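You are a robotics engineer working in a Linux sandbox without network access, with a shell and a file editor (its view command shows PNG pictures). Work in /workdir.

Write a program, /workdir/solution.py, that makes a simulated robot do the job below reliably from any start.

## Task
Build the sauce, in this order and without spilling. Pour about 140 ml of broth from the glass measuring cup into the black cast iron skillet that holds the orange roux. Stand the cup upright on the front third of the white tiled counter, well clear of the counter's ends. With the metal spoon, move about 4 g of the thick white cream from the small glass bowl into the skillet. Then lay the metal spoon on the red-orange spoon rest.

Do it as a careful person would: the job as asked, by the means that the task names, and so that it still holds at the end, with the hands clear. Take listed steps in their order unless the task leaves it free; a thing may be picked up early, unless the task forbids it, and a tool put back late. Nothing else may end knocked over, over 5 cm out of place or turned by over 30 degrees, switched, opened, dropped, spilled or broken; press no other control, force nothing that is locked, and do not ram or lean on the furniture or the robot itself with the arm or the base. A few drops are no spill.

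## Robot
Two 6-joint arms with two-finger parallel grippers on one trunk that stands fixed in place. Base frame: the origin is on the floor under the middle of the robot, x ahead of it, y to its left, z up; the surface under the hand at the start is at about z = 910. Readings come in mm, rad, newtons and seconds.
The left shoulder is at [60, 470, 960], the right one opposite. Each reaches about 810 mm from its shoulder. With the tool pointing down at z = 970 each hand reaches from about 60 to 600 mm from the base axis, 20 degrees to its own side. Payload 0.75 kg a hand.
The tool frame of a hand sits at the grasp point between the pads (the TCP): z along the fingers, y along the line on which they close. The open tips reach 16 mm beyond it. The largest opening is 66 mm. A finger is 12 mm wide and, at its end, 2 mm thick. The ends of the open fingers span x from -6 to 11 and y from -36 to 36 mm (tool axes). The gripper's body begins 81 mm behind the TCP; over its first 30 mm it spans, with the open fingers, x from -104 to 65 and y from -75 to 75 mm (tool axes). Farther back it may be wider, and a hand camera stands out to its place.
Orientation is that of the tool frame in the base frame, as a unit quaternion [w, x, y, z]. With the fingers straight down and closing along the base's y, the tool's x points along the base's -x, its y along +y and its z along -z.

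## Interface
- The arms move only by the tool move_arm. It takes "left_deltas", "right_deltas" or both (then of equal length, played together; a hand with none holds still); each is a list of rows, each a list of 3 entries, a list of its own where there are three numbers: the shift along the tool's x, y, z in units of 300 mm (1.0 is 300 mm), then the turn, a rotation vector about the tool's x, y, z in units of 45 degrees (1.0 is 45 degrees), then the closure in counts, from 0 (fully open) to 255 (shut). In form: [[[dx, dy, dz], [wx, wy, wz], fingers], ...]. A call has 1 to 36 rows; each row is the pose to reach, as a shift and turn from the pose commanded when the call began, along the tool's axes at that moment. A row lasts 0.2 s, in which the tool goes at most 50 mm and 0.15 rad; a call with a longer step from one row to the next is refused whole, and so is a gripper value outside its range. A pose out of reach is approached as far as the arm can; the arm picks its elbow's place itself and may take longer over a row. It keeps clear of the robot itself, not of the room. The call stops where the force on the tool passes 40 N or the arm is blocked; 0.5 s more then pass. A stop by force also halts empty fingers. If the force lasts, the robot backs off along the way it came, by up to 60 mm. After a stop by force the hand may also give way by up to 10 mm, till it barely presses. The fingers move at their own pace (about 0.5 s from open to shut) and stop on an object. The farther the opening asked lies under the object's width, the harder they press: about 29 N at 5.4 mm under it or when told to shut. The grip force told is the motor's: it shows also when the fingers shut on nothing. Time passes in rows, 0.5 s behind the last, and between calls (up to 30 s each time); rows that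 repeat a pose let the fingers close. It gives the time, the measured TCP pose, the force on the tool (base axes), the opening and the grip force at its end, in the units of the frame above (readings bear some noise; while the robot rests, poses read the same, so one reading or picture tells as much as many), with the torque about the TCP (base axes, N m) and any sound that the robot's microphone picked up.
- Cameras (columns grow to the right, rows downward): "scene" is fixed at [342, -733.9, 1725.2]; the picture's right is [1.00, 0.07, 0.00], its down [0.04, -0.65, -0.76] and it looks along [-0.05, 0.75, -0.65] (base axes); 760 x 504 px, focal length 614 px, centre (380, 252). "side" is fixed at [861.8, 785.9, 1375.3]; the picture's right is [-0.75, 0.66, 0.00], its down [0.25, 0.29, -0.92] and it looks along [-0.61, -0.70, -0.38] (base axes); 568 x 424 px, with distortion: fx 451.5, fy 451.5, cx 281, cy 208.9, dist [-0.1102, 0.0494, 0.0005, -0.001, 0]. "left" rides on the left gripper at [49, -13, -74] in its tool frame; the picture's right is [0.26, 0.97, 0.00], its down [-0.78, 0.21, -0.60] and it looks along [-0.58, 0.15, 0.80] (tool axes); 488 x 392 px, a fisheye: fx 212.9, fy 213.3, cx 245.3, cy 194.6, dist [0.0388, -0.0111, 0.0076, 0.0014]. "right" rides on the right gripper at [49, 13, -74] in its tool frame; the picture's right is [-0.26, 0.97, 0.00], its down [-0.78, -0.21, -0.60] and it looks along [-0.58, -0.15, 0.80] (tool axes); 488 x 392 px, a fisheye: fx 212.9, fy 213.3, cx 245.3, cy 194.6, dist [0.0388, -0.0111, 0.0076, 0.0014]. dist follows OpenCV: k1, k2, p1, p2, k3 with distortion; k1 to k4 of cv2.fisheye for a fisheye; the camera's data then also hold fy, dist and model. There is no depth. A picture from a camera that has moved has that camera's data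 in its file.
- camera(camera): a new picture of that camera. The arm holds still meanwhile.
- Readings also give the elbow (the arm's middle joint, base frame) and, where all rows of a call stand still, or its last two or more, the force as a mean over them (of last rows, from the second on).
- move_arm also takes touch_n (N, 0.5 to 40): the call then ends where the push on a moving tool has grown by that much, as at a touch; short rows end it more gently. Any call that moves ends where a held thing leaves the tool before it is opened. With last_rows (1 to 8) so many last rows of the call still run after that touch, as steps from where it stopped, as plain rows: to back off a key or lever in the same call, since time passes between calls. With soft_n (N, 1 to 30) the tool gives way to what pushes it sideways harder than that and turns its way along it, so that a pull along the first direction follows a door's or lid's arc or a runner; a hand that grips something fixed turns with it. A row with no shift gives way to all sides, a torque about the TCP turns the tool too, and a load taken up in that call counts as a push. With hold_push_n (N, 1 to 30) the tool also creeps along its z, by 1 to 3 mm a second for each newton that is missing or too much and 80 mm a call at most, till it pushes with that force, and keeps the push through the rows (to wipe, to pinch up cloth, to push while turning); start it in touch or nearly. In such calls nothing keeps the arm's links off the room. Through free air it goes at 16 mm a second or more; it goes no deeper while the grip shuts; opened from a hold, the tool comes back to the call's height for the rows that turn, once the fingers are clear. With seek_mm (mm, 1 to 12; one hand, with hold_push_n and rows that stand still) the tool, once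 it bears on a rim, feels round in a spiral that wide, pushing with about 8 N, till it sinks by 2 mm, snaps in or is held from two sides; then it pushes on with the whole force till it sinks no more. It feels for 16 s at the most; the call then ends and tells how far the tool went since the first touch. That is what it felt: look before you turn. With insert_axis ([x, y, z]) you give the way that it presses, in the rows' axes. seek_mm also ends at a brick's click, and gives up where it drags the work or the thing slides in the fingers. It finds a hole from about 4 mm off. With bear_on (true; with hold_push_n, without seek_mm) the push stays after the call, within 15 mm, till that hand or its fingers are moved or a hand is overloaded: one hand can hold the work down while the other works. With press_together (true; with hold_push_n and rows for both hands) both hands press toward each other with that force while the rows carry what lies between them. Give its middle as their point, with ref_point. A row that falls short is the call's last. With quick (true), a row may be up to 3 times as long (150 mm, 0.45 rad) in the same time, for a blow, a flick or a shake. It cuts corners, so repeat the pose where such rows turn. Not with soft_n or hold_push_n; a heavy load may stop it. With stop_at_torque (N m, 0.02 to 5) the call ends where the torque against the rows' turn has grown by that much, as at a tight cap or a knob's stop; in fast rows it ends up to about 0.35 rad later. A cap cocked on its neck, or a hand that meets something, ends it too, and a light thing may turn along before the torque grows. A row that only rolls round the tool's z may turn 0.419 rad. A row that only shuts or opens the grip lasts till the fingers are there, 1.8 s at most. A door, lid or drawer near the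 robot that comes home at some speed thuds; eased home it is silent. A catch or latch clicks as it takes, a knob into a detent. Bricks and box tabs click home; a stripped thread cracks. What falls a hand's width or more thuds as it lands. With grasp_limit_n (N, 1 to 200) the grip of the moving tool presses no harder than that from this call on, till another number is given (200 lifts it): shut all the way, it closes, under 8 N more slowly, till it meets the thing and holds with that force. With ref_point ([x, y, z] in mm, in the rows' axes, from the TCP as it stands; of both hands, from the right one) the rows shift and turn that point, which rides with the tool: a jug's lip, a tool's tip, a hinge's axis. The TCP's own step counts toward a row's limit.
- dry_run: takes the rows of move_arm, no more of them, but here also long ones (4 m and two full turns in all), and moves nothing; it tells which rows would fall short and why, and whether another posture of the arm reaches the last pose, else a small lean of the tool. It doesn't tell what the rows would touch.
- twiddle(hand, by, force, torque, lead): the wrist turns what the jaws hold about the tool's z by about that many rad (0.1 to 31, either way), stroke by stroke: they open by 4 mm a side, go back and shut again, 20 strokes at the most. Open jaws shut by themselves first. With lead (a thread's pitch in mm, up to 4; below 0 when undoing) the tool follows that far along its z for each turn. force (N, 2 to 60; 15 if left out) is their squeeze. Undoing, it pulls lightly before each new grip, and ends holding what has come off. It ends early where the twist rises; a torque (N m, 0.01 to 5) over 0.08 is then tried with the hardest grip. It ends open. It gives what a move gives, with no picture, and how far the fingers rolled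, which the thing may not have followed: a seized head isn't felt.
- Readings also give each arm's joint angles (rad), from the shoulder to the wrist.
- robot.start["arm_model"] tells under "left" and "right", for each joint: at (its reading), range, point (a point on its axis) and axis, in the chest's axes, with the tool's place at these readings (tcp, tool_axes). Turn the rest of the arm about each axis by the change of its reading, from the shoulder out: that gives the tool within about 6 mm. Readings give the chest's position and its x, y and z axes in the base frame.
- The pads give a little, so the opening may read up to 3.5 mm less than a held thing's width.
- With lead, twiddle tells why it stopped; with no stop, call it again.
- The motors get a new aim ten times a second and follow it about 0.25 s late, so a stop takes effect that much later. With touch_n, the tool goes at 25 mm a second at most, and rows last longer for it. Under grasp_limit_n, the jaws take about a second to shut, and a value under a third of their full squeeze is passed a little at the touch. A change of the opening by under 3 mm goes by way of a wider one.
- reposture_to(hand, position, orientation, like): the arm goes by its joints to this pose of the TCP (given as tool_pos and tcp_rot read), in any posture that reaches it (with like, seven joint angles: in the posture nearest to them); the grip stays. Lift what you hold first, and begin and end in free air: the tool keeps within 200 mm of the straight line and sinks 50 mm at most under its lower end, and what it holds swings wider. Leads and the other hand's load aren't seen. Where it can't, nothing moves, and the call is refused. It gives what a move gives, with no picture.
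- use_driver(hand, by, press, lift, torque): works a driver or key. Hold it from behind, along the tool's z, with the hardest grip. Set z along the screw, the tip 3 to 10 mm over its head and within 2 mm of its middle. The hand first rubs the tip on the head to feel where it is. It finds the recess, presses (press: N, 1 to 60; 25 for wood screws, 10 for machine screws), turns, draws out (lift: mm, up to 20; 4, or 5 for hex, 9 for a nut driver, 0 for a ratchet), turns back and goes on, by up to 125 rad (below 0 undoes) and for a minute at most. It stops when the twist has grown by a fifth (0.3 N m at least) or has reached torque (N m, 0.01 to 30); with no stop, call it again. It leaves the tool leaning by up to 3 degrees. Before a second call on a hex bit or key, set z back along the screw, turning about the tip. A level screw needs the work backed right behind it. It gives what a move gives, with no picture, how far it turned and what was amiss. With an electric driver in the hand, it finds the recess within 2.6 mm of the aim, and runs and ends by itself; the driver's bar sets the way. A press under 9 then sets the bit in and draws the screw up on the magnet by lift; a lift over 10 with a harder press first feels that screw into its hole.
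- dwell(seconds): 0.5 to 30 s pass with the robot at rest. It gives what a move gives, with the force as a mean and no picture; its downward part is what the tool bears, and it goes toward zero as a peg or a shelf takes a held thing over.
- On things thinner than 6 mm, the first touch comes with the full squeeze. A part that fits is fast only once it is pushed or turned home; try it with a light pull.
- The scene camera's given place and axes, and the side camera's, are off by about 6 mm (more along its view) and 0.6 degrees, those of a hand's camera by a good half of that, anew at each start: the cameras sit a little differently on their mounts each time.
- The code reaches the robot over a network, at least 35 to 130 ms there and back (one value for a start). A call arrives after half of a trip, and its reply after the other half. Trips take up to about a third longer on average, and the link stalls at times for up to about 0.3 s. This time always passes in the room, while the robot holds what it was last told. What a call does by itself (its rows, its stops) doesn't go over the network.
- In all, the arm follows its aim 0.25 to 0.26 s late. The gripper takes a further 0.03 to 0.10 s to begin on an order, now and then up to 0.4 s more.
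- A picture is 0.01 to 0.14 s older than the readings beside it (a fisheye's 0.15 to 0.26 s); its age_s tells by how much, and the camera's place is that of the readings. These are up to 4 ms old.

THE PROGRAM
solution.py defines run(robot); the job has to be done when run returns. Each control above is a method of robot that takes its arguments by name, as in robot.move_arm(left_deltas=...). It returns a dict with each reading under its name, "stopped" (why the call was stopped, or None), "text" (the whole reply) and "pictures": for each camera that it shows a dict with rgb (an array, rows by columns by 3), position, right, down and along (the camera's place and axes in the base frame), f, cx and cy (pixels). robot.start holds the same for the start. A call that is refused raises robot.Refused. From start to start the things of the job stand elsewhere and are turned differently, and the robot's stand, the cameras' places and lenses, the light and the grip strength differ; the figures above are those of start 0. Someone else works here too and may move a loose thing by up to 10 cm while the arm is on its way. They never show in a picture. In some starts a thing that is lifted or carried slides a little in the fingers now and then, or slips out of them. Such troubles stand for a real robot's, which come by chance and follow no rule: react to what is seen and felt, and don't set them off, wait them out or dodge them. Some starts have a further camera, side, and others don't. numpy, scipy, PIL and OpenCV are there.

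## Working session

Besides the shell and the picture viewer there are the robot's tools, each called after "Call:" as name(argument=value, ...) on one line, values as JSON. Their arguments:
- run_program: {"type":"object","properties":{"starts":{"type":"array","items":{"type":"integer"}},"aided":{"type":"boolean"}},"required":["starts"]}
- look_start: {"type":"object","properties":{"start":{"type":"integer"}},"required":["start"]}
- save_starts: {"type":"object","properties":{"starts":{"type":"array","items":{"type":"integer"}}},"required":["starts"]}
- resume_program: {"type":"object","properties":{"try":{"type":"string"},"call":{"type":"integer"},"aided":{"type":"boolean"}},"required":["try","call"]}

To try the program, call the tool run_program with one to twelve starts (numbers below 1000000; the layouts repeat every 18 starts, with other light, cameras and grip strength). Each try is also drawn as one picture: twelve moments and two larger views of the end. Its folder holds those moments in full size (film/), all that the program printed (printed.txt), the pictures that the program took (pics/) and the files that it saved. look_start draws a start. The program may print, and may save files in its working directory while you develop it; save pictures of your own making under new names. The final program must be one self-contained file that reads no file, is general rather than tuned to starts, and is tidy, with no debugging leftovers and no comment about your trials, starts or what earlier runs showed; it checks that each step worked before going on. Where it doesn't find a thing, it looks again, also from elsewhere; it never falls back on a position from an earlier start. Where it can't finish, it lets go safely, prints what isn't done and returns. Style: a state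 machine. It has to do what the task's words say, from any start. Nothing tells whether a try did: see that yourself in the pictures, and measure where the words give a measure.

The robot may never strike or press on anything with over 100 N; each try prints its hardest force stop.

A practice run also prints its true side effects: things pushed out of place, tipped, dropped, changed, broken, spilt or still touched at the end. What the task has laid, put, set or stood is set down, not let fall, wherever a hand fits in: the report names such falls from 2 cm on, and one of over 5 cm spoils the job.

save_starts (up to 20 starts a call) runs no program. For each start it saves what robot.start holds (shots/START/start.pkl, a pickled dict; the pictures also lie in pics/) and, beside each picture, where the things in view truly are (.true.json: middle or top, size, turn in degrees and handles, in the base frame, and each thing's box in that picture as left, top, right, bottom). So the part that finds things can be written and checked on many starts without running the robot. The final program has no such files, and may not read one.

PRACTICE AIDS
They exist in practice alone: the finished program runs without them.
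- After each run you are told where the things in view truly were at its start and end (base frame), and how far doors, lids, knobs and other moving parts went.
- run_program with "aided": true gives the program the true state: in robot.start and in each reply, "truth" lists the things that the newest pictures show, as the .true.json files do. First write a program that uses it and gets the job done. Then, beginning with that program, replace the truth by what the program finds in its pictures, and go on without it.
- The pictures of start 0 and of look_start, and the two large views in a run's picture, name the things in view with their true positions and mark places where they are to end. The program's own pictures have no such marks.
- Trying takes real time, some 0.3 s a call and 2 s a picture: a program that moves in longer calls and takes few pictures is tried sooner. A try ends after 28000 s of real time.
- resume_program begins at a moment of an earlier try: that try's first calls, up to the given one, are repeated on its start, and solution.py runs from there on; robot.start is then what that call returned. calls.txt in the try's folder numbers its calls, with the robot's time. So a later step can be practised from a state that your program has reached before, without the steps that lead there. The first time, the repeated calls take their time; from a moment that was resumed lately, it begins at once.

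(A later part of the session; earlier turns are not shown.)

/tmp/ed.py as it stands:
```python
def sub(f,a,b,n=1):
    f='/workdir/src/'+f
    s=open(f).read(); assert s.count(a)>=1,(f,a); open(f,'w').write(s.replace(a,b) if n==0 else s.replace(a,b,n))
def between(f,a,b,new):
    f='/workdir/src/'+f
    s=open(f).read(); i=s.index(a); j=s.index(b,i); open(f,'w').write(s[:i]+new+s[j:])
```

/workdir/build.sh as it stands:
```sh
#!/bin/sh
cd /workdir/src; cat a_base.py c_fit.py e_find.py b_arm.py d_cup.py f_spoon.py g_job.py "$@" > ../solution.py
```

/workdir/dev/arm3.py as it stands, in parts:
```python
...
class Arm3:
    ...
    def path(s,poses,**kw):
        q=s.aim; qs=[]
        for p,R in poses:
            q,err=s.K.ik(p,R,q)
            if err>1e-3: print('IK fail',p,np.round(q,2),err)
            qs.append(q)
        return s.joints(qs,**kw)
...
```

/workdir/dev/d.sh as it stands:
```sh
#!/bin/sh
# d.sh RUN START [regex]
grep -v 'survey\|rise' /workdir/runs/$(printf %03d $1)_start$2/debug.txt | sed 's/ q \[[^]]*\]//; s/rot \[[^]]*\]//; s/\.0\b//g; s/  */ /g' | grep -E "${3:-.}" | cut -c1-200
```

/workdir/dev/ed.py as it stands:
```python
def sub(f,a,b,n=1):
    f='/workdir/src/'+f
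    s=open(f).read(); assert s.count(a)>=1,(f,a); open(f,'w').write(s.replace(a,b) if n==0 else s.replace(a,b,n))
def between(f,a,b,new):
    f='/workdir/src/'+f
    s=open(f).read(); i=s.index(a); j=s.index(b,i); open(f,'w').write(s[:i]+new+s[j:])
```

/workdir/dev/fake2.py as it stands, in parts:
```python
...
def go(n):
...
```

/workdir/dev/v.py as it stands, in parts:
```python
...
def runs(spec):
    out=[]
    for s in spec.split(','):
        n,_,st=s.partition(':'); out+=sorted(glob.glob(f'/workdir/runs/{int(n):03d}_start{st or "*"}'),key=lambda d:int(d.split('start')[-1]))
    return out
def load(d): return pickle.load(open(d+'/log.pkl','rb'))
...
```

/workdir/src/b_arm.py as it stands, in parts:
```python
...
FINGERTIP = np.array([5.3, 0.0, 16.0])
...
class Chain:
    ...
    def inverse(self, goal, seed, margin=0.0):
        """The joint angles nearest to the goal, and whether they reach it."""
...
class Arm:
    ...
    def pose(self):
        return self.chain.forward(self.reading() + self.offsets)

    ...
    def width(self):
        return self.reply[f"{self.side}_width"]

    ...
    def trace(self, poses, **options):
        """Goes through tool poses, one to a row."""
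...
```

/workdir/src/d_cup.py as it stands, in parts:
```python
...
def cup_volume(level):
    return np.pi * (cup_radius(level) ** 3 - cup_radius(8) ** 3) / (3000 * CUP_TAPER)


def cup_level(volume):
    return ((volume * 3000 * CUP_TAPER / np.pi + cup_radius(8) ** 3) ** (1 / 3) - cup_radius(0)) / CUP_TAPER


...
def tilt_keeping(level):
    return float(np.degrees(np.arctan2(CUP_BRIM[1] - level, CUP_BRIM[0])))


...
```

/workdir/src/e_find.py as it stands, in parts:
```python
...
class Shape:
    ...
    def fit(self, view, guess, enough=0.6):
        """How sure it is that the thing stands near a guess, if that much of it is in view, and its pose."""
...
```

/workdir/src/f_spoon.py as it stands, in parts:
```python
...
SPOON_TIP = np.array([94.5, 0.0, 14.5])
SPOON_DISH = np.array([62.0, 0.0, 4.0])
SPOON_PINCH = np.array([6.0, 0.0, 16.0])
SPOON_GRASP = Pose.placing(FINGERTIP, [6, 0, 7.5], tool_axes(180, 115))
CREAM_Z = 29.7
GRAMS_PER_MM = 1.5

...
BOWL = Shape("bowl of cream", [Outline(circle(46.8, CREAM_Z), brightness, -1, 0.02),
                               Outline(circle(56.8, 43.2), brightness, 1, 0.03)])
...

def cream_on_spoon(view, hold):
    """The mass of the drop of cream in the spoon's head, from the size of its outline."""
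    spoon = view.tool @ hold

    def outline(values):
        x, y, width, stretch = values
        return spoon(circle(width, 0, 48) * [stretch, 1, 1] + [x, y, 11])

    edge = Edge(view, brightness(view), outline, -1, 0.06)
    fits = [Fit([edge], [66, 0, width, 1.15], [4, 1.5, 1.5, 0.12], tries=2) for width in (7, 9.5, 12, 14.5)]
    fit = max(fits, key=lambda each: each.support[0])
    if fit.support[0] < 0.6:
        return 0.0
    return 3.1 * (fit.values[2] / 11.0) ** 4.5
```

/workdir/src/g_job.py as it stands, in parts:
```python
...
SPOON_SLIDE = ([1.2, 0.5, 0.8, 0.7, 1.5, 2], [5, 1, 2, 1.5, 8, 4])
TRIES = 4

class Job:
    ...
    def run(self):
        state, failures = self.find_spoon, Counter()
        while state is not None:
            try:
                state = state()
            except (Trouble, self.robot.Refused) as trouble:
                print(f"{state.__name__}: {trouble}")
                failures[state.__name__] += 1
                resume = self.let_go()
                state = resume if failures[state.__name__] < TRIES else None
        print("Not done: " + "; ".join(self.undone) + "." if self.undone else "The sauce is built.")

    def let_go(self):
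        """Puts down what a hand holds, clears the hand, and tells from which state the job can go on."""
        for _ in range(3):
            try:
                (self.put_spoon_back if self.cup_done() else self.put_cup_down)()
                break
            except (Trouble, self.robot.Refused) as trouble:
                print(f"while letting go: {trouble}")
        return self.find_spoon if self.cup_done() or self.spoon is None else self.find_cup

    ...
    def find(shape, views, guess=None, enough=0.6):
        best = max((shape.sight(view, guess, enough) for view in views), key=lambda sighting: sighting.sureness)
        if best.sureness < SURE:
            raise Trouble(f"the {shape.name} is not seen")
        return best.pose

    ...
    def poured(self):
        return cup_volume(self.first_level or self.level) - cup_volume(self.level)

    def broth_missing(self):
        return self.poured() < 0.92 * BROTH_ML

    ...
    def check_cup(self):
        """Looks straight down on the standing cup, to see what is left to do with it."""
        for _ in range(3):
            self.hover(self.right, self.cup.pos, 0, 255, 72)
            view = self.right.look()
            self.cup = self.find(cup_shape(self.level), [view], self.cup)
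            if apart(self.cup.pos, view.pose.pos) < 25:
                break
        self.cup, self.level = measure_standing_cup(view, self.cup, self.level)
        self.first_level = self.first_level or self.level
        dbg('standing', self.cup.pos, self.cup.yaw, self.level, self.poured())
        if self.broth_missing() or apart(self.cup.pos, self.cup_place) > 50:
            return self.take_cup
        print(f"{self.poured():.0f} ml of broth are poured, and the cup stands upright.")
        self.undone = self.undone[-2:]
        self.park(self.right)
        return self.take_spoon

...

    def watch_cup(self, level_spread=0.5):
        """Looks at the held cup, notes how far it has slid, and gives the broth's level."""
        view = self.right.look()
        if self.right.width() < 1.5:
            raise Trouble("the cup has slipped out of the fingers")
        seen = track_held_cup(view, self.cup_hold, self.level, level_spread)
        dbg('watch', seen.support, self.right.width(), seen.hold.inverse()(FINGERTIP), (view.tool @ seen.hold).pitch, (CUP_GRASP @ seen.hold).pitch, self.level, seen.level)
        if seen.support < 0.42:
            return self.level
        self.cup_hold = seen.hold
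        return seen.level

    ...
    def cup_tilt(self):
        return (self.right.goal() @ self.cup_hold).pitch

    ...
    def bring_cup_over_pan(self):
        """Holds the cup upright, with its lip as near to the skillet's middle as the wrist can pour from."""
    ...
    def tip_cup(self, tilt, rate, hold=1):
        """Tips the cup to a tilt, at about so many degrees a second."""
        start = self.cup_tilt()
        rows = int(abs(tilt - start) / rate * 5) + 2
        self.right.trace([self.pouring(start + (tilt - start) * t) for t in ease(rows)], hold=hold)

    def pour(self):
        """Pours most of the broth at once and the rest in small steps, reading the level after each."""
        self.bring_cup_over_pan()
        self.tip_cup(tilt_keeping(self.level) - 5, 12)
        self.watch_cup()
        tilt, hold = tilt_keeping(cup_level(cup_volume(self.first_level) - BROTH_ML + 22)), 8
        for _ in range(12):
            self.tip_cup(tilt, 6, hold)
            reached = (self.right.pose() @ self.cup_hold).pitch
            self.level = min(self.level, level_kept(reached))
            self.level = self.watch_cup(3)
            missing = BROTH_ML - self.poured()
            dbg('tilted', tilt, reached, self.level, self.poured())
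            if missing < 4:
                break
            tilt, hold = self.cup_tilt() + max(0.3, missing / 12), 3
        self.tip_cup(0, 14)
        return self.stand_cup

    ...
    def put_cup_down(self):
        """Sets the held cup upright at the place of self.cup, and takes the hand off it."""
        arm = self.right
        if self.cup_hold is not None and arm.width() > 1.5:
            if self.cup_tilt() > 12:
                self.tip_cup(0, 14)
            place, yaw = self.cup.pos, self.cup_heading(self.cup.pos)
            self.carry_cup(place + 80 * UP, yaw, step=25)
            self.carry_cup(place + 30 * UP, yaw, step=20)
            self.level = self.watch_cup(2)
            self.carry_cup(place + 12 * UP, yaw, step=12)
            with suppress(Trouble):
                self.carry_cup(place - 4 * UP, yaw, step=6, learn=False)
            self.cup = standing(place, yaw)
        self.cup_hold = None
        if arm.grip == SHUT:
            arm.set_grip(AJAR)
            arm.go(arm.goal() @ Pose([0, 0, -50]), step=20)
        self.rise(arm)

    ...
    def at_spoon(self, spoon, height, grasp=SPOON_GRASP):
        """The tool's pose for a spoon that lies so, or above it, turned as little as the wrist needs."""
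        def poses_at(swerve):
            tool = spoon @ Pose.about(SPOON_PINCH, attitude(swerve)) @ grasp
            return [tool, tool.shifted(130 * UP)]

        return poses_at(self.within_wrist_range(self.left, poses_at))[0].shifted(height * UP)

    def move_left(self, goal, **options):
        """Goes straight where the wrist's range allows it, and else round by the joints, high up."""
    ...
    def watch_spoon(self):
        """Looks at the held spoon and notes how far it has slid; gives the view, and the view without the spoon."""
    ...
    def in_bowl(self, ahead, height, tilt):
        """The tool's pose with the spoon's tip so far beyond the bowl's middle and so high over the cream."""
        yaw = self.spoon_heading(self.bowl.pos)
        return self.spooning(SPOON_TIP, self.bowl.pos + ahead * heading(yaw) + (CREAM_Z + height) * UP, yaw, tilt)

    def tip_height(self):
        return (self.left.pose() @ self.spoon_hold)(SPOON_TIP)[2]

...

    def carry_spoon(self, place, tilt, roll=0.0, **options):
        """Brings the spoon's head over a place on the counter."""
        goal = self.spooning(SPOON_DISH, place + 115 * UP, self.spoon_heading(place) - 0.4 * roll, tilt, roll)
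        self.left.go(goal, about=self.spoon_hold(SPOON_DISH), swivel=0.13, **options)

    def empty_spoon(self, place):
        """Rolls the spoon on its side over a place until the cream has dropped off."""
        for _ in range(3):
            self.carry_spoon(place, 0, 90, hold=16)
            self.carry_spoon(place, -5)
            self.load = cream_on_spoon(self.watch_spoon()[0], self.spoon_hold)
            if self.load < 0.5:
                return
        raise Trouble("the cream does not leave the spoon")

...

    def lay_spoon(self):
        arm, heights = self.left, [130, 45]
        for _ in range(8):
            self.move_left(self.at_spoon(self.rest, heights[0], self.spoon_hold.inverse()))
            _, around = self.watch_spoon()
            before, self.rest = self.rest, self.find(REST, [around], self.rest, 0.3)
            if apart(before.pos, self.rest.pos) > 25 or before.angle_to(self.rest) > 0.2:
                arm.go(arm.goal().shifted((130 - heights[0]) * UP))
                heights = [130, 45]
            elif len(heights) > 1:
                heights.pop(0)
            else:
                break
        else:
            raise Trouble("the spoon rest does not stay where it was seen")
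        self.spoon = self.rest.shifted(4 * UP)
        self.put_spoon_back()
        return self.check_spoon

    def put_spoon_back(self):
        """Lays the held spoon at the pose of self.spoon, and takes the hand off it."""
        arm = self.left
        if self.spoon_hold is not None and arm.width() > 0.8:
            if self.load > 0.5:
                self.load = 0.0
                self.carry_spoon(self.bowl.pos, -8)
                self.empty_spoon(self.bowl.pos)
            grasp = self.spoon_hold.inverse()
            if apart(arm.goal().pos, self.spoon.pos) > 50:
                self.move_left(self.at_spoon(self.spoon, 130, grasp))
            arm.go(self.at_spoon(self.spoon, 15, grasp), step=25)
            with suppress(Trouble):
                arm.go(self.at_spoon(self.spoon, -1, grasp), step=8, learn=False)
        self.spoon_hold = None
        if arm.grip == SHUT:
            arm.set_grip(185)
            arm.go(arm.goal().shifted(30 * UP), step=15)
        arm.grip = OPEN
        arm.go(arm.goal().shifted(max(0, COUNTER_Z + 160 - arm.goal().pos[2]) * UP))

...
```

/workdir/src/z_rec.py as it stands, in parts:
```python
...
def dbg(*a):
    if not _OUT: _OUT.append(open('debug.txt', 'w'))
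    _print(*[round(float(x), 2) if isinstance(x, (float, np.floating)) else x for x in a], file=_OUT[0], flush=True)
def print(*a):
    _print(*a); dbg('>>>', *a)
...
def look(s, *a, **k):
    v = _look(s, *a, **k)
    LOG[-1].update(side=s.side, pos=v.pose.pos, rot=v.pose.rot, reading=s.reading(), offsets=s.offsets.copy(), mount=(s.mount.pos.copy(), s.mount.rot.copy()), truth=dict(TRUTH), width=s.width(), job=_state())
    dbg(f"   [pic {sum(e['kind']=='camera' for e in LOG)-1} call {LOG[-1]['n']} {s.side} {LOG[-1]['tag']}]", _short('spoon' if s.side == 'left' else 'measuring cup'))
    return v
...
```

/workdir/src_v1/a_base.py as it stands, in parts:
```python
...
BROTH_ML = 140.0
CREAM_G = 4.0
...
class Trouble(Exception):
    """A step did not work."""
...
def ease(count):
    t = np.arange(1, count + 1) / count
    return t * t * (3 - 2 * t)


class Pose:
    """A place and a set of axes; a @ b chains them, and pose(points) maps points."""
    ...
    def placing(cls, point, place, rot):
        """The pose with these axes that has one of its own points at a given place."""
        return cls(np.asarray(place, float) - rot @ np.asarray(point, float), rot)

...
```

View /workdir/dev/m1.png

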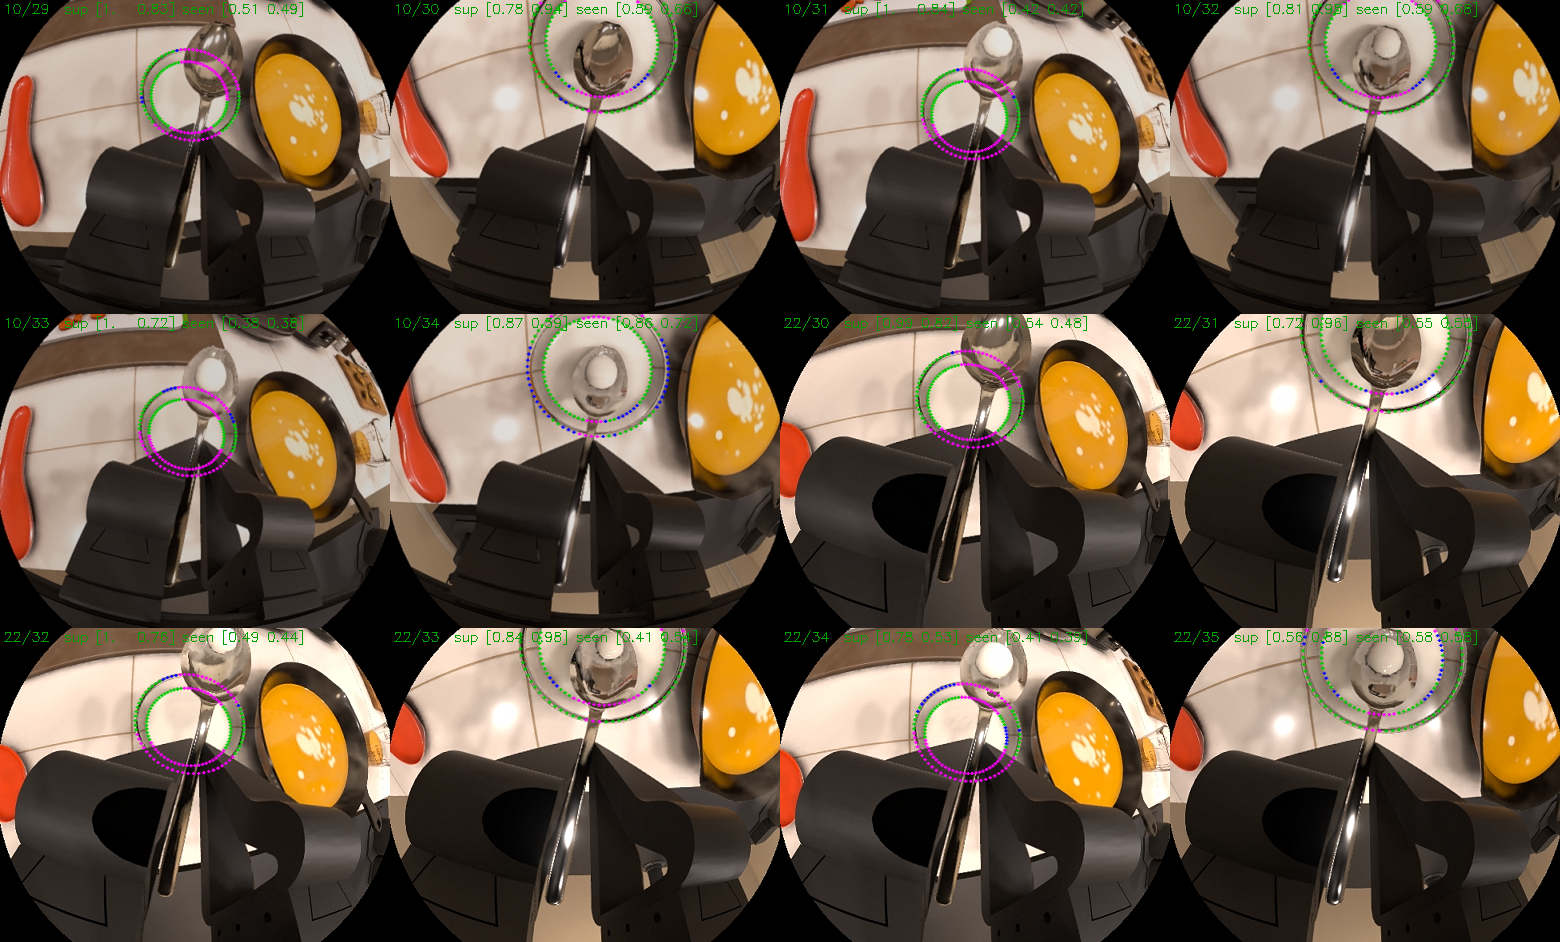

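```bash
cd /workdir; cat > dev/t29.py <<'E'
import re,sys
from v import runs
for d in runs(sys.argv[1]):
    o=[]; p=None
    for l in open(d+'/debug.txt'):
        w=l.split()
        if l.startswith('dipped'): p=[float(x) for x in w[1:4]]
        if l.startswith('load') and p: o.append(f'{p[2]-p[0]:.1f}/{p[2]-p[1]:.1f}>{float(w[1]):.1f}'); p=None
    print(d.split('/')[-1],*o)
E
cd dev; python t29.py 35; python - <<'E'
import pickle,glob,numpy as np
for d in sorted(glob.glob('/workdir/runs/035_*')+glob.glob('/workdir/runs/031_*')):
    s=pickle.load(open(d+'/start.pkl','rb')); p=s['pictures']['left']; print(d[-9:],p['rgb'].shape,round(p['f']),round(p['cy']),end=' | ')
print(); print(sorted(round(pickle.load(open(f,'rb'))['pictures']['left']['f']) for f in glob.glob('/workdir/shots/*/start.pkl')))
E
cd ..; dev/d.sh 35 17 'l (take_spoon|scoop|drop|lay)' | cut -c1-100 | tail -32
```

```text
035_start6 8.5/8.8>0.8 10.7/9.9>2.8 13.4/14.4>4.3
035_start10 8.5/8.8>2.2 9.4/10.5>3.2 13.9/15.2>6.6 14.6/14.6>1.9 12.6/12.7>3.2 12.7/14.4>6.6 12.9/13.0>4.7
035_start11
035_start13 8.5/9.1>3.0 9.4/10.9>5.0 9.9/9.4>2.8 10.4/9.8>5.0 9.7/10.7>1.8 11.4/13.4>7.2 11.3/11.4>3.6
035_start14 8.5/7.4>1.3 8.7/9.5>2.9 14.3/14.2>4.8 10.6/11.2>4.4
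035_start15 8.5/7.7>1.3 10.0/10.5>2.5 10.7/12.9>5.2 10.0/11.7>2.4 14.3/14.8>8.4 10.0/10.7>4.3
035_start17 8.5/9.2>0.9 8.2/8.8>4.0
035_start18 8.5/9.8>3.4 10.7/11.8>3.6
035_start20
035_start22 8.5/8.1>1.3 9.5/12.3>3.0 9.9/9.8>5.5 12.8/14.5>3.0 11.4/13.4>4.8 12.4/12.9>9.0 12.2/16.3>10.0 12.8/11.0>4.9 9.9/12.1>2.5 14.2/15.0>8.4
035_start25 8.5/9.6>2.8 13.1/11.6>1.9 9.9/8.9>3.5
035_start27 8.5/8.6>2.2 8.0/9.8>3.8
31_start1 (392, 488, 3) 213 195 | 1_start12 (392, 488, 3) 213 195 | 1_start16 (392, 488, 3) 213 195 | 31_start3 (392, 488, 3) 213 195 | 31_start5 (392, 488, 3) 213 195 | 31_start9 (392, 488, 3) 213 195 | 5_start10 (392, 488, 3) 213 195 | 5_start11 (392, 488, 3) 213 195 | 5_start13 (392, 488, 3) 213 195 | 5_start14 (392, 488, 3) 213 195 | 5_start15 (392, 488, 3) 213 195 | 5_start17 (392, 488, 3) 213 195 | 5_start18 (392, 488, 3) 213 195 | 5_start20 (392, 488, 3) 213 195 | 5_start22 (392, 488, 3) 213 195 | 5_start25 (392, 488, 3) 213 195 | 5_start27 (392, 488, 3) 213 195 | 35_start6 (392, 488, 3) 213 195 | 
[213, 213, 213, 213, 213, 213, 213, 213, 213, 213, 213, 213, 213, 213, 213, 213, 213, 213]
 #67 t=110 w4 l take_spoon.move_left aim [ 320.9 249.3 1070. ] err [-0.4 0.7 1.2] F [-9, 3.8, -4.9] 
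 #68 t=111.2 w2 l take_spoon.move_left aim [ 320.9 249.3 1060.6] err [0.2 0.7 0.8] F [2.9, -1.3, 7] 
 #70 t=113 w2 l take_spoon.move_left aim [319.2 252.7 975.9] err [-1.5 -0.7 1.3] F [2.5, -2.4, 5.4] 
 #72 t=115.2 w3 l take_spoon.move_left aim [319.3 252.5 946.3] err [ 0. -0.1 0.7] F [2.6, -2.3, 7.5]
 #74 t=116.9 w2 l take_spoon aim [319.7 252.4 930.2] err [ 0.9 -0.5 1.3] F [2, -2.3, 6.3] w 31.9 ([3
 #75 t=117.9 w1 l take_spoon aim [319.7 252.4 930.2] err [ 0.5 -0.3 -0. ] F [-1.2, -0.1, 3.1] w 31.9
 #76 t=119.5 w5 l take_spoon aim [319.7 252.4 930.2] err [ 0.4 -0.1 -0.3] F [-2.2, 1, 3.1] w 5.7 ([3
 #77 t=120.9 w2 l take_spoon aim [319.6 252.4 948.2] err [-1.2 0.6 -3.3] F [-0.4, 0.2, -10] w 5.7 ([
 #79 t=122.9 w4 l take_spoon aim [ 319.6 252.4 1048.2] err [-0.5 -0.3 -1. ] F [-0.8, -0.7, -8.9] w 5
 #80 t=124.1 w2 l scoop.move_left aim [ 319.6 252.4 1070. ] err [ 0.6 -0.4 -0.9] F [1, -1.5, -7.2] w
 #81 t=130.3 w20 l scoop.move_left aim [ 315.7 138.7 1070. ] err [-0. 1.5 1.2] F [5.9, -10.6, 1.3] w
 #82 t=131.5 w2 l scoop.move_left aim [ 315.7 138.7 1033.3] err [ 0.6 -1.1 2.3] F [0.3, -2.3, 5.6] w
 #84 t=134.9 w6 l scoop.dip aim [ 323.3 136.8 1008.7] err [-0.8 -1. 0.7] F [-11.9, 13.3, -7.8] w 5.7
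 #86 t=136.9 w12 l scoop.dip aim [325.5 134.8 980.1] err [0.8 0.2 0.9] F [-0.8, -0.7, 4.7] w 5.7 ([3
 #87 t=138.9 w5 l scoop.dip aim [325.5 134.7 984.1] err [ 1.2 0.5 -0.7] F [-2.3, 0.7, -6] w 5.7 ([32
 #88 t=140.3 w24 l scoop.dip aim [318.2 138.3 999.1] err [ 0.6 0.2 -2. ] F [7.9, -12.9, 1.3] w 5.7 (
 #89 t=142.1 w29 l scoop.dip aim [ 319.5 137.7 1032.7] err [-0.5 0.5 -1.8] F [1.6, -0.1, -9.3] w 5.7
 #91 t=145.6 w12 l scoop.dip aim [ 323. 136.3 1010.2] err [ 0.2 -0.6 0.6] F [-11.1, 13.1, -6.5] w 5.
 #93 t=147.7 w13 l scoop.dip aim [325.8 134.7 977.5] err [ 0.8 -0.1 1.1] F [1, -3.1, 6.1] w 5.7 ([32
 #94 t=149.7 w7 l scoop.dip aim [325.8 134.7 981.5] err [ 0.6 1. -0.5] F [-3.2, 5.2, -7.5] w 5.7 ([3
 #95 t=151 w15 l scoop.dip aim [318.5 138.3 996.1] err [ 1.4 1.1 -1.8] F [7.3, -13.7, 1.1] w 5.7 ([3
 #96 t=152.8 w5 l scoop.dip aim [ 319.8 137.7 1029.6] err [ 1.2 1.7 -2. ] F [2.4, -2, -8.5] w 5.7 ([
 #98 t=155.5 w5 l drop_cream.carry_spoon aim [ 286.3 -8.8 1031.6] err [-0.2 0. -0.3] F [-4.1, 17.9, 
 #100 t=163.5 w27 l drop_cream.empty_spoon.carry_spoon aim [ 307.5 8.8 1024.9] err [-0.2 -0.4 -0.8] 
 #101 t=168.1 w9 l drop_cream.empty_spoon.carry_spoon aim [ 286.6 -9. 1035.2] err [-0.9 -1.6 -4.9] F
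 #103 t=172.4 w8 l lay_spoon.move_left aim [ 310.5 358.4 1062.6] err [-2.5 0.4 3.7] F [8.1, -7, 3.4]
 #105 t=174.2 w3 l lay_spoon.move_left aim [311. 358.6 979.9] err [1.7 0. 0.2] F [-0.8, -3, 7.6] w 5
 #107 t=175.7 w2 l lay_spoon.put_spoon_back aim [311. 359.3 955. ] err [-0.8 0.2 0.3] F [-0.1, -0.5,
 #108 t=177 w3 l lay_spoon.put_spoon_back aim [310.9 359.3 939. ] err [ 0.6 -0.9 0.9] F [1.1, 0.4, 7
 #109 t=178.4 w4 l lay_spoon.put_spoon_back aim [310.9 359.3 939. ] err [ 0.4 -0.5 0.3] F [-2.4, 2, 
 #110 t=179.8 w2 l lay_spoon.put_spoon_back aim [310.9 359.3 969. ] err [-0.5 -0.1 -0.2] F [0.3, -1.
 #111 t=181.6 w2 l lay_spoon.put_spoon_back aim [ 310.9 359.3 1070. ] err [ 0.1 0.9 -0.8] F [1, 0.3,
```

```bash
cd /workdir; cat > dev/t35.py <<'E'
import re,sys
from v import runs
for d in runs(sys.argv[1]):
    o=[]; n=0
    for l in open(d+'/debug.txt'):
        w=l.replace('[',' ').replace(']',' ').split()
        if 'watch_cup]' in l: tt=l.split(',')[-2].strip()
        if l.startswith('held'): o.append(f'z{float(w[4]):.1f}')
        if l.startswith('watch'): s=(float(w[1]),float(w[6]),float(w[5]),float(w[-1])); last=f'(t{tt} e{s[1]:.1f} z{s[2]:.1f} s{s[0]:.2f} L{s[3]:.1f})'
        if l.startswith('tilted'): o.append(last+f'{float(w[4]):.0f}')
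        if l.startswith('standing'):
            if n: o.append(last+f' => L{w[-2]} {float(w[-1]):.0f}')
            n+=1
    print(d.split('start')[-1],*o[:9])
E
cd dev; python t35.py 35
```

```text
6 z39.7 (t44 e44.1 z39.3 s0.54 L55.8)92 (t49 e48.8 z38.7 s0.66 L48.2)129 (t49 e49.5 z38.3 s0.68 L44.1)148 (t0 e-0.7 z38.3 s0.77 L44.1) => L43.61 150
10 z41.3 (t47 e44.0 z40.9 s0.39 L50.1)111 (t50 e51.5 z41.8 s0.52 L46.1)138 (t2 e3.6 z40.6 s0.79 L45.0) => L43.72 149
11 z40.5 (t44 e45.0 z37.5 s0.68 L50.9)117 (t47 e47.1 z37.3 s0.58 L47.3)134 (t47 e47.7 z37.2 s0.64 L44.9)145 (t1 e-0.8 z37.0 s0.66 L47.0) => L48.54 128 z35.7 (t44 e45.0 z37.0 s0.65 L46.4)138 (t3 e4.6 z37.5 s0.80 L48.7) => L48.8 127 z38.2
13 z40.6 (t45 e45.6 z39.1 s0.76 L51.9)110 (t48 e48.5 z38.8 s0.66 L46.9)133 (t48 e49.1 z38.6 s0.69 L43.5)149 (t1 e-1.1 z38.3 s0.71 L45.5) => L45.6 139
14 z38.9 (t45 e45.8 z37.6 s0.42 L51.8)114 (t47 e48.2 z37.3 s0.43 L47.9)124 (t48 e49.4 z37.5 s0.43 L44.0)142 (t1 e-0.7 z37.5 s0.75 L46.1) => L45.07 137
15 z40.2 (t45 e44.9 z38.1 s0.58 L50.9)114 (t48 e47.4 z38.1 s0.55 L46.9)133 (t48 e50.6 z40.1 s0.65 L45.9)137 (t2 e-0.4 z39.9 s0.82 L48.3) => L45.28 140
17 z40.2 (t45 e44.9 z40.2 s0.50 L54.4)97 (t49 e48.7 z39.9 s0.55 L47.7)128 (t50 e49.9 z39.7 s0.55 L44.0)145 (t0 e-0.5 z39.6 s0.78 L43.7) => L42.04 155
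18 z38.6 (t45 e44.8 z37.8 s0.44 L53.0)103 (t49 e48.2 z37.6 s0.49 L46.6)134 (t50 e48.9 z37.5 s0.50 L43.2)150 (t1 e0.3 z38.0 s0.77 L43.7) => L43.67 147
20 z41.3
22 z39.9 (t45 e46.5 z41.1 s0.51 L54.0)99 (t48 e49.5 z40.9 s0.53 L48.0)128 (t50 e51.3 z40.9 s0.56 L42.1)155 (t2 e-1.1 z40.6 s0.79 L45.7) => L42.95 151
25 z39.9 (t45 e44.3 z39.6 s0.45 L53.0)106 (t48 e47.3 z39.2 s0.56 L48.0)130 (t49 e48.6 z38.9 s0.51 L44.7)145 (t6 e5.6 z41.1 s0.83 L44.9) => L44.31 147
27 z40.2 (t45 e45.3 z40.6 s0.60 L52.1)107 (t49 e49.0 z40.7 s0.60 L47.2)130 (t49 e49.6 z40.9 s0.61 L44.4)143 (t2 e0.3 z41.1 s0.63 L43.2) => L42.94 150
```

```bash
cd /workdir; python - <<'E'
import sys; sys.path.insert(0,'dev')
from ed import *
G='g_job.py'
sub(G,'''                state = resume if failures[state.__name__] < TRIES else None
''','''                tries = 2 if state in (self.find_cup, self.find_spoon) else TRIES
                state = resume if failures[state.__name__] < tries else None
''')
sub(G,'TRIES = 4','TRIES = 5')
sub(G,'< 0.92 * BROTH_ML','< 0.88 * BROTH_ML')
sub(G,'''        view = self.right.look()
        if self.right.width() < 1.5:
            raise Trouble("the cup has slipped out of the fingers")
''','''        self.feel_cup()
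        view = self.right.look()
''')
sub(G,'''    def watch_cup(self''','''    def feel_cup(self):
        if not 1.5 < self.right.width() < 6.2:
            raise Trouble("the cup's handle has slipped from behind the pads")

    def watch_cup(self''')
sub(G,'''        for _ in range(3):
            for self.lip_setback in''','''        for _ in range(3):
            self.feel_cup()
            for self.lip_setback in''')
sub(G,'''        self.bring_cup_over_pan()
        self.tip_cup(tilt_keeping(self.level) - 5, 12)
        self.watch_cup()
        tilt, hold = tilt_keeping(cup_level(cup_volume(self.first_level) - BROTH_ML + 22)), 8
''','''        self.bring_cup_over_pan()
        self.feel_cup()
        self.tip_cup(tilt_keeping(self.level) - 5, 12)
        self.watch_cup()
        tilt, hold = tilt_keeping(cup_level(cup_volume(self.level) - 0.85 * (BROTH_ML - self.poured()))), 8
''')
sub(G,'''            if missing < 4:
                break
            tilt, hold = self.cup_tilt() + max(0.3, missing / 12), 3
''','''            if missing < 7:
                break
            tilt, hold = self.cup_tilt() + min(2.6, (missing - 4) / 13), 4
''')
sub(G,'''            self.level = self.watch_cup(2)
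''','''            with suppress(Trouble):
                self.level = self.watch_cup(2)
''')
sub('f_spoon.py','[6, 0, 7.5], tool_axes','[6, 0, 4.5], tool_axes')
sub('f_spoon.py','GRAMS_PER_MM = 1.5','GRAMS_PER_MM = 2.0')
sub('f_spoon.py','''def cream_on_spoon''','''def spoon_is_loose(hold):
    """Whether the spoon has slid so far toward the fingers' ends, or turned so far, that it needs a new grip."""
    return hold.inverse()(FINGERTIP)[2] > SPOON_PINCH[2] - 6 or abs((SPOON_GRASP @ hold).pitch) > 11


def cream_on_spoon''')
between(G,'    def tip_height(self):','    def carry_spoon','''    def watch_bowl(self):
        """Brings the spoon's tip close over the cream, and makes sure of the bowl's place on the way."""
        for _ in range(3):
            if self.dip_z is None:
                self.move_left(self.in_bowl(0, 90, 12))
                self.bowl = self.find(BOWL, [self.watch_spoon()[1]], self.bowl, 0.4)
                self.left.go(self.in_bowl(17, 60, 25), about=self.spoon_hold(SPOON_TIP), hold=0, learn=False)
            self.left.go(self.in_bowl(17, 16, 30), about=self.spoon_hold(SPOON_TIP))
            seen = BOWL.fit(self.watch_spoon()[1], self.bowl, 0.25)
            dbg('bowl', seen.sureness, seen.pose.pos - self.bowl.pos)
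            if seen.sureness > 0.35:
                self.bowl = seen.pose
                self.dip_z = self.dip_z or self.bowl.pos[2] + CREAM_Z - DIP_DEPTH
                return
            self.dip_z = None
        raise Trouble("the bowl does not stay where it was seen")

    def dip(self):
        """Dips the spoon, raises its tip to dip_z, and brings it out briskly, as the cream slides off a slow one."""
        arm, depth = self.left, float(np.clip(self.bowl.pos[2] + CREAM_Z - self.dip_z, 3, 15))
        arm.trace([self.in_bowl(17 + 3 * t, 16 - (19 + depth) * t, 30) for t in [*ease(5), 1, 1]]
                  + [self.in_bowl(20, 3 * t - 3 - depth, 30) for t in ease(3)], hold=3, learn=False)
        dbg('dipped', self.dip_z, (arm.pose() @ self.spoon_hold)(SPOON_TIP)[2], self.bowl.pos[2] + CREAM_Z)
        arm.trace([self.in_bowl(22, 45 - depth, 22), self.in_bowl(26, 55, 3), self.in_bowl(28, 68, -8),
                   self.in_bowl(28, 76, -14)], hold=7, learn=False, quick=True)

    def scoop(self):
        """Dips the spoon, each time deeper or less deep, until it bears the cream that is missing."""
        wanted, self.dip_z = CREAM_G - self.cream, None
        for attempt in range(8):
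            self.watch_bowl()
            self.dip()
            self.load = cream_on_spoon(self.watch_spoon()[0], self.spoon_hold)
            dbg('load', self.load)
            if abs(self.load - wanted) < 0.7 + 0.06 * attempt:
                return self.drop_cream
            if spoon_is_loose(self.spoon_hold):
                raise Trouble("the spoon has slid in the fingers")
            self.dip_z += float(np.clip((self.load - wanted) / GRAMS_PER_MM, -2, 2))
        raise Trouble("the spoon does not take up the right amount of cream")

''')
sub('f_spoon.py','GRAMS_PER_MM =','DIP_DEPTH = 10.7\nGRAMS_PER_MM =')
sub(G,'''about=self.spoon_hold(SPOON_DISH), swivel=0.13, **options)''','''about=self.spoon_hold(SPOON_DISH), **{"swivel": 0.13, **options})''')
sub(G,'''            self.carry_spoon(place, -5)
''','''            self.carry_spoon(place, -5, swivel=0.28, quick=True)
''')
sub(G,'''    def lay_spoon(self):
''','''    def laying_grasp(self):
        """The tool on the spoon, at its first slant: a spoon that has turned is turned back by what it is laid on."""
        return Pose.placing(FINGERTIP, self.spoon_hold.inverse()(FINGERTIP), SPOON_GRASP.rot)

    def lay_spoon(self):
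''')
sub(G,'self.at_spoon(self.rest, heights[0], self.spoon_hold.inverse())','self.at_spoon(self.rest, heights[0], self.laying_grasp())')
sub(G,'''            grasp = self.spoon_hold.inverse()
            if apart''','''            grasp = self.laying_grasp()
            if apart''')
sub(G,'arm.go(self.at_spoon(self.spoon, 15, grasp), step=25)','arm.go(self.at_spoon(self.spoon, 22, grasp), step=25)')
sub(G,'arm, heights = self.left, [130, 45]','arm, heights = self.left, [130, 55]')
sub(G,'                heights = [130, 45]\n','                heights = [130, 55]\n')
E
./build.sh z_rec.py; cd dev; python fake2.py 2>&1 | grep -v -E "^(138|13[0-9]|14[0-9]) ml|4.0 g|is built"
```

```text
0 setback 20 time 154.6 calls 107 pics 38 min q4 0.85 0.81 max 2.45 2.33
1 setback 20 time 146.2 calls 104 pics 38 min q4 0.85 0.81 max 2.39 2.33
2 setback 70 time 155.4 calls 107 pics 38 min q4 0.85 0.84 max 2.36 2.21
3 setback 20 time 146.8 calls 104 pics 38 min q4 0.86 0.86 max 2.29 2.3
4 setback 20 time 147.4 calls 104 pics 38 min q4 0.86 0.81 max 2.48 2.33
5 setback 20 time 147.8 calls 104 pics 38 min q4 0.85 0.86 max 2.1 2.5
6 setback 20 time 144.6 calls 102 pics 38 min q4 0.85 0.86 max 2.45 2.43
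7 setback 20 time 154.4 calls 107 pics 38 min q4 0.85 0.81 max 2.45 2.33
8 setback 20 time 154.8 calls 107 pics 38 min q4 0.86 0.81 max 2.5 2.33
9 setback 70 time 156.8 calls 107 pics 38 min q4 0.86 0.84 max 2.36 2.21
10 setback 20 time 148.4 calls 106 pics 38 min q4 0.85 0.86 max 2.05 2.3
11 setback 70 time 162.4 calls 108 pics 38 min q4 0.86 0.84 max 2.43 2.21
12 setback 85 time 154.0 calls 108 pics 38 min q4 0.86 0.75 max 2.27 2.1
13 setback 50 time 154.2 calls 107 pics 38 min q4 0.85 0.82 max 2.3 2.21
14 setback 50 time 156.4 calls 108 pics 38 min q4 0.85 0.82 max 2.3 2.21
15 setback 20 time 146.0 calls 104 pics 38 min q4 0.85 0.81 max 2.27 2.33
16 setback 20 time 146.4 calls 102 pics 38 min q4 0.79 0.86 max 2.19 2.43
17 setback 20 time 147.8 calls 104 pics 38 min q4 0.85 0.86 max 2.51 2.5
```

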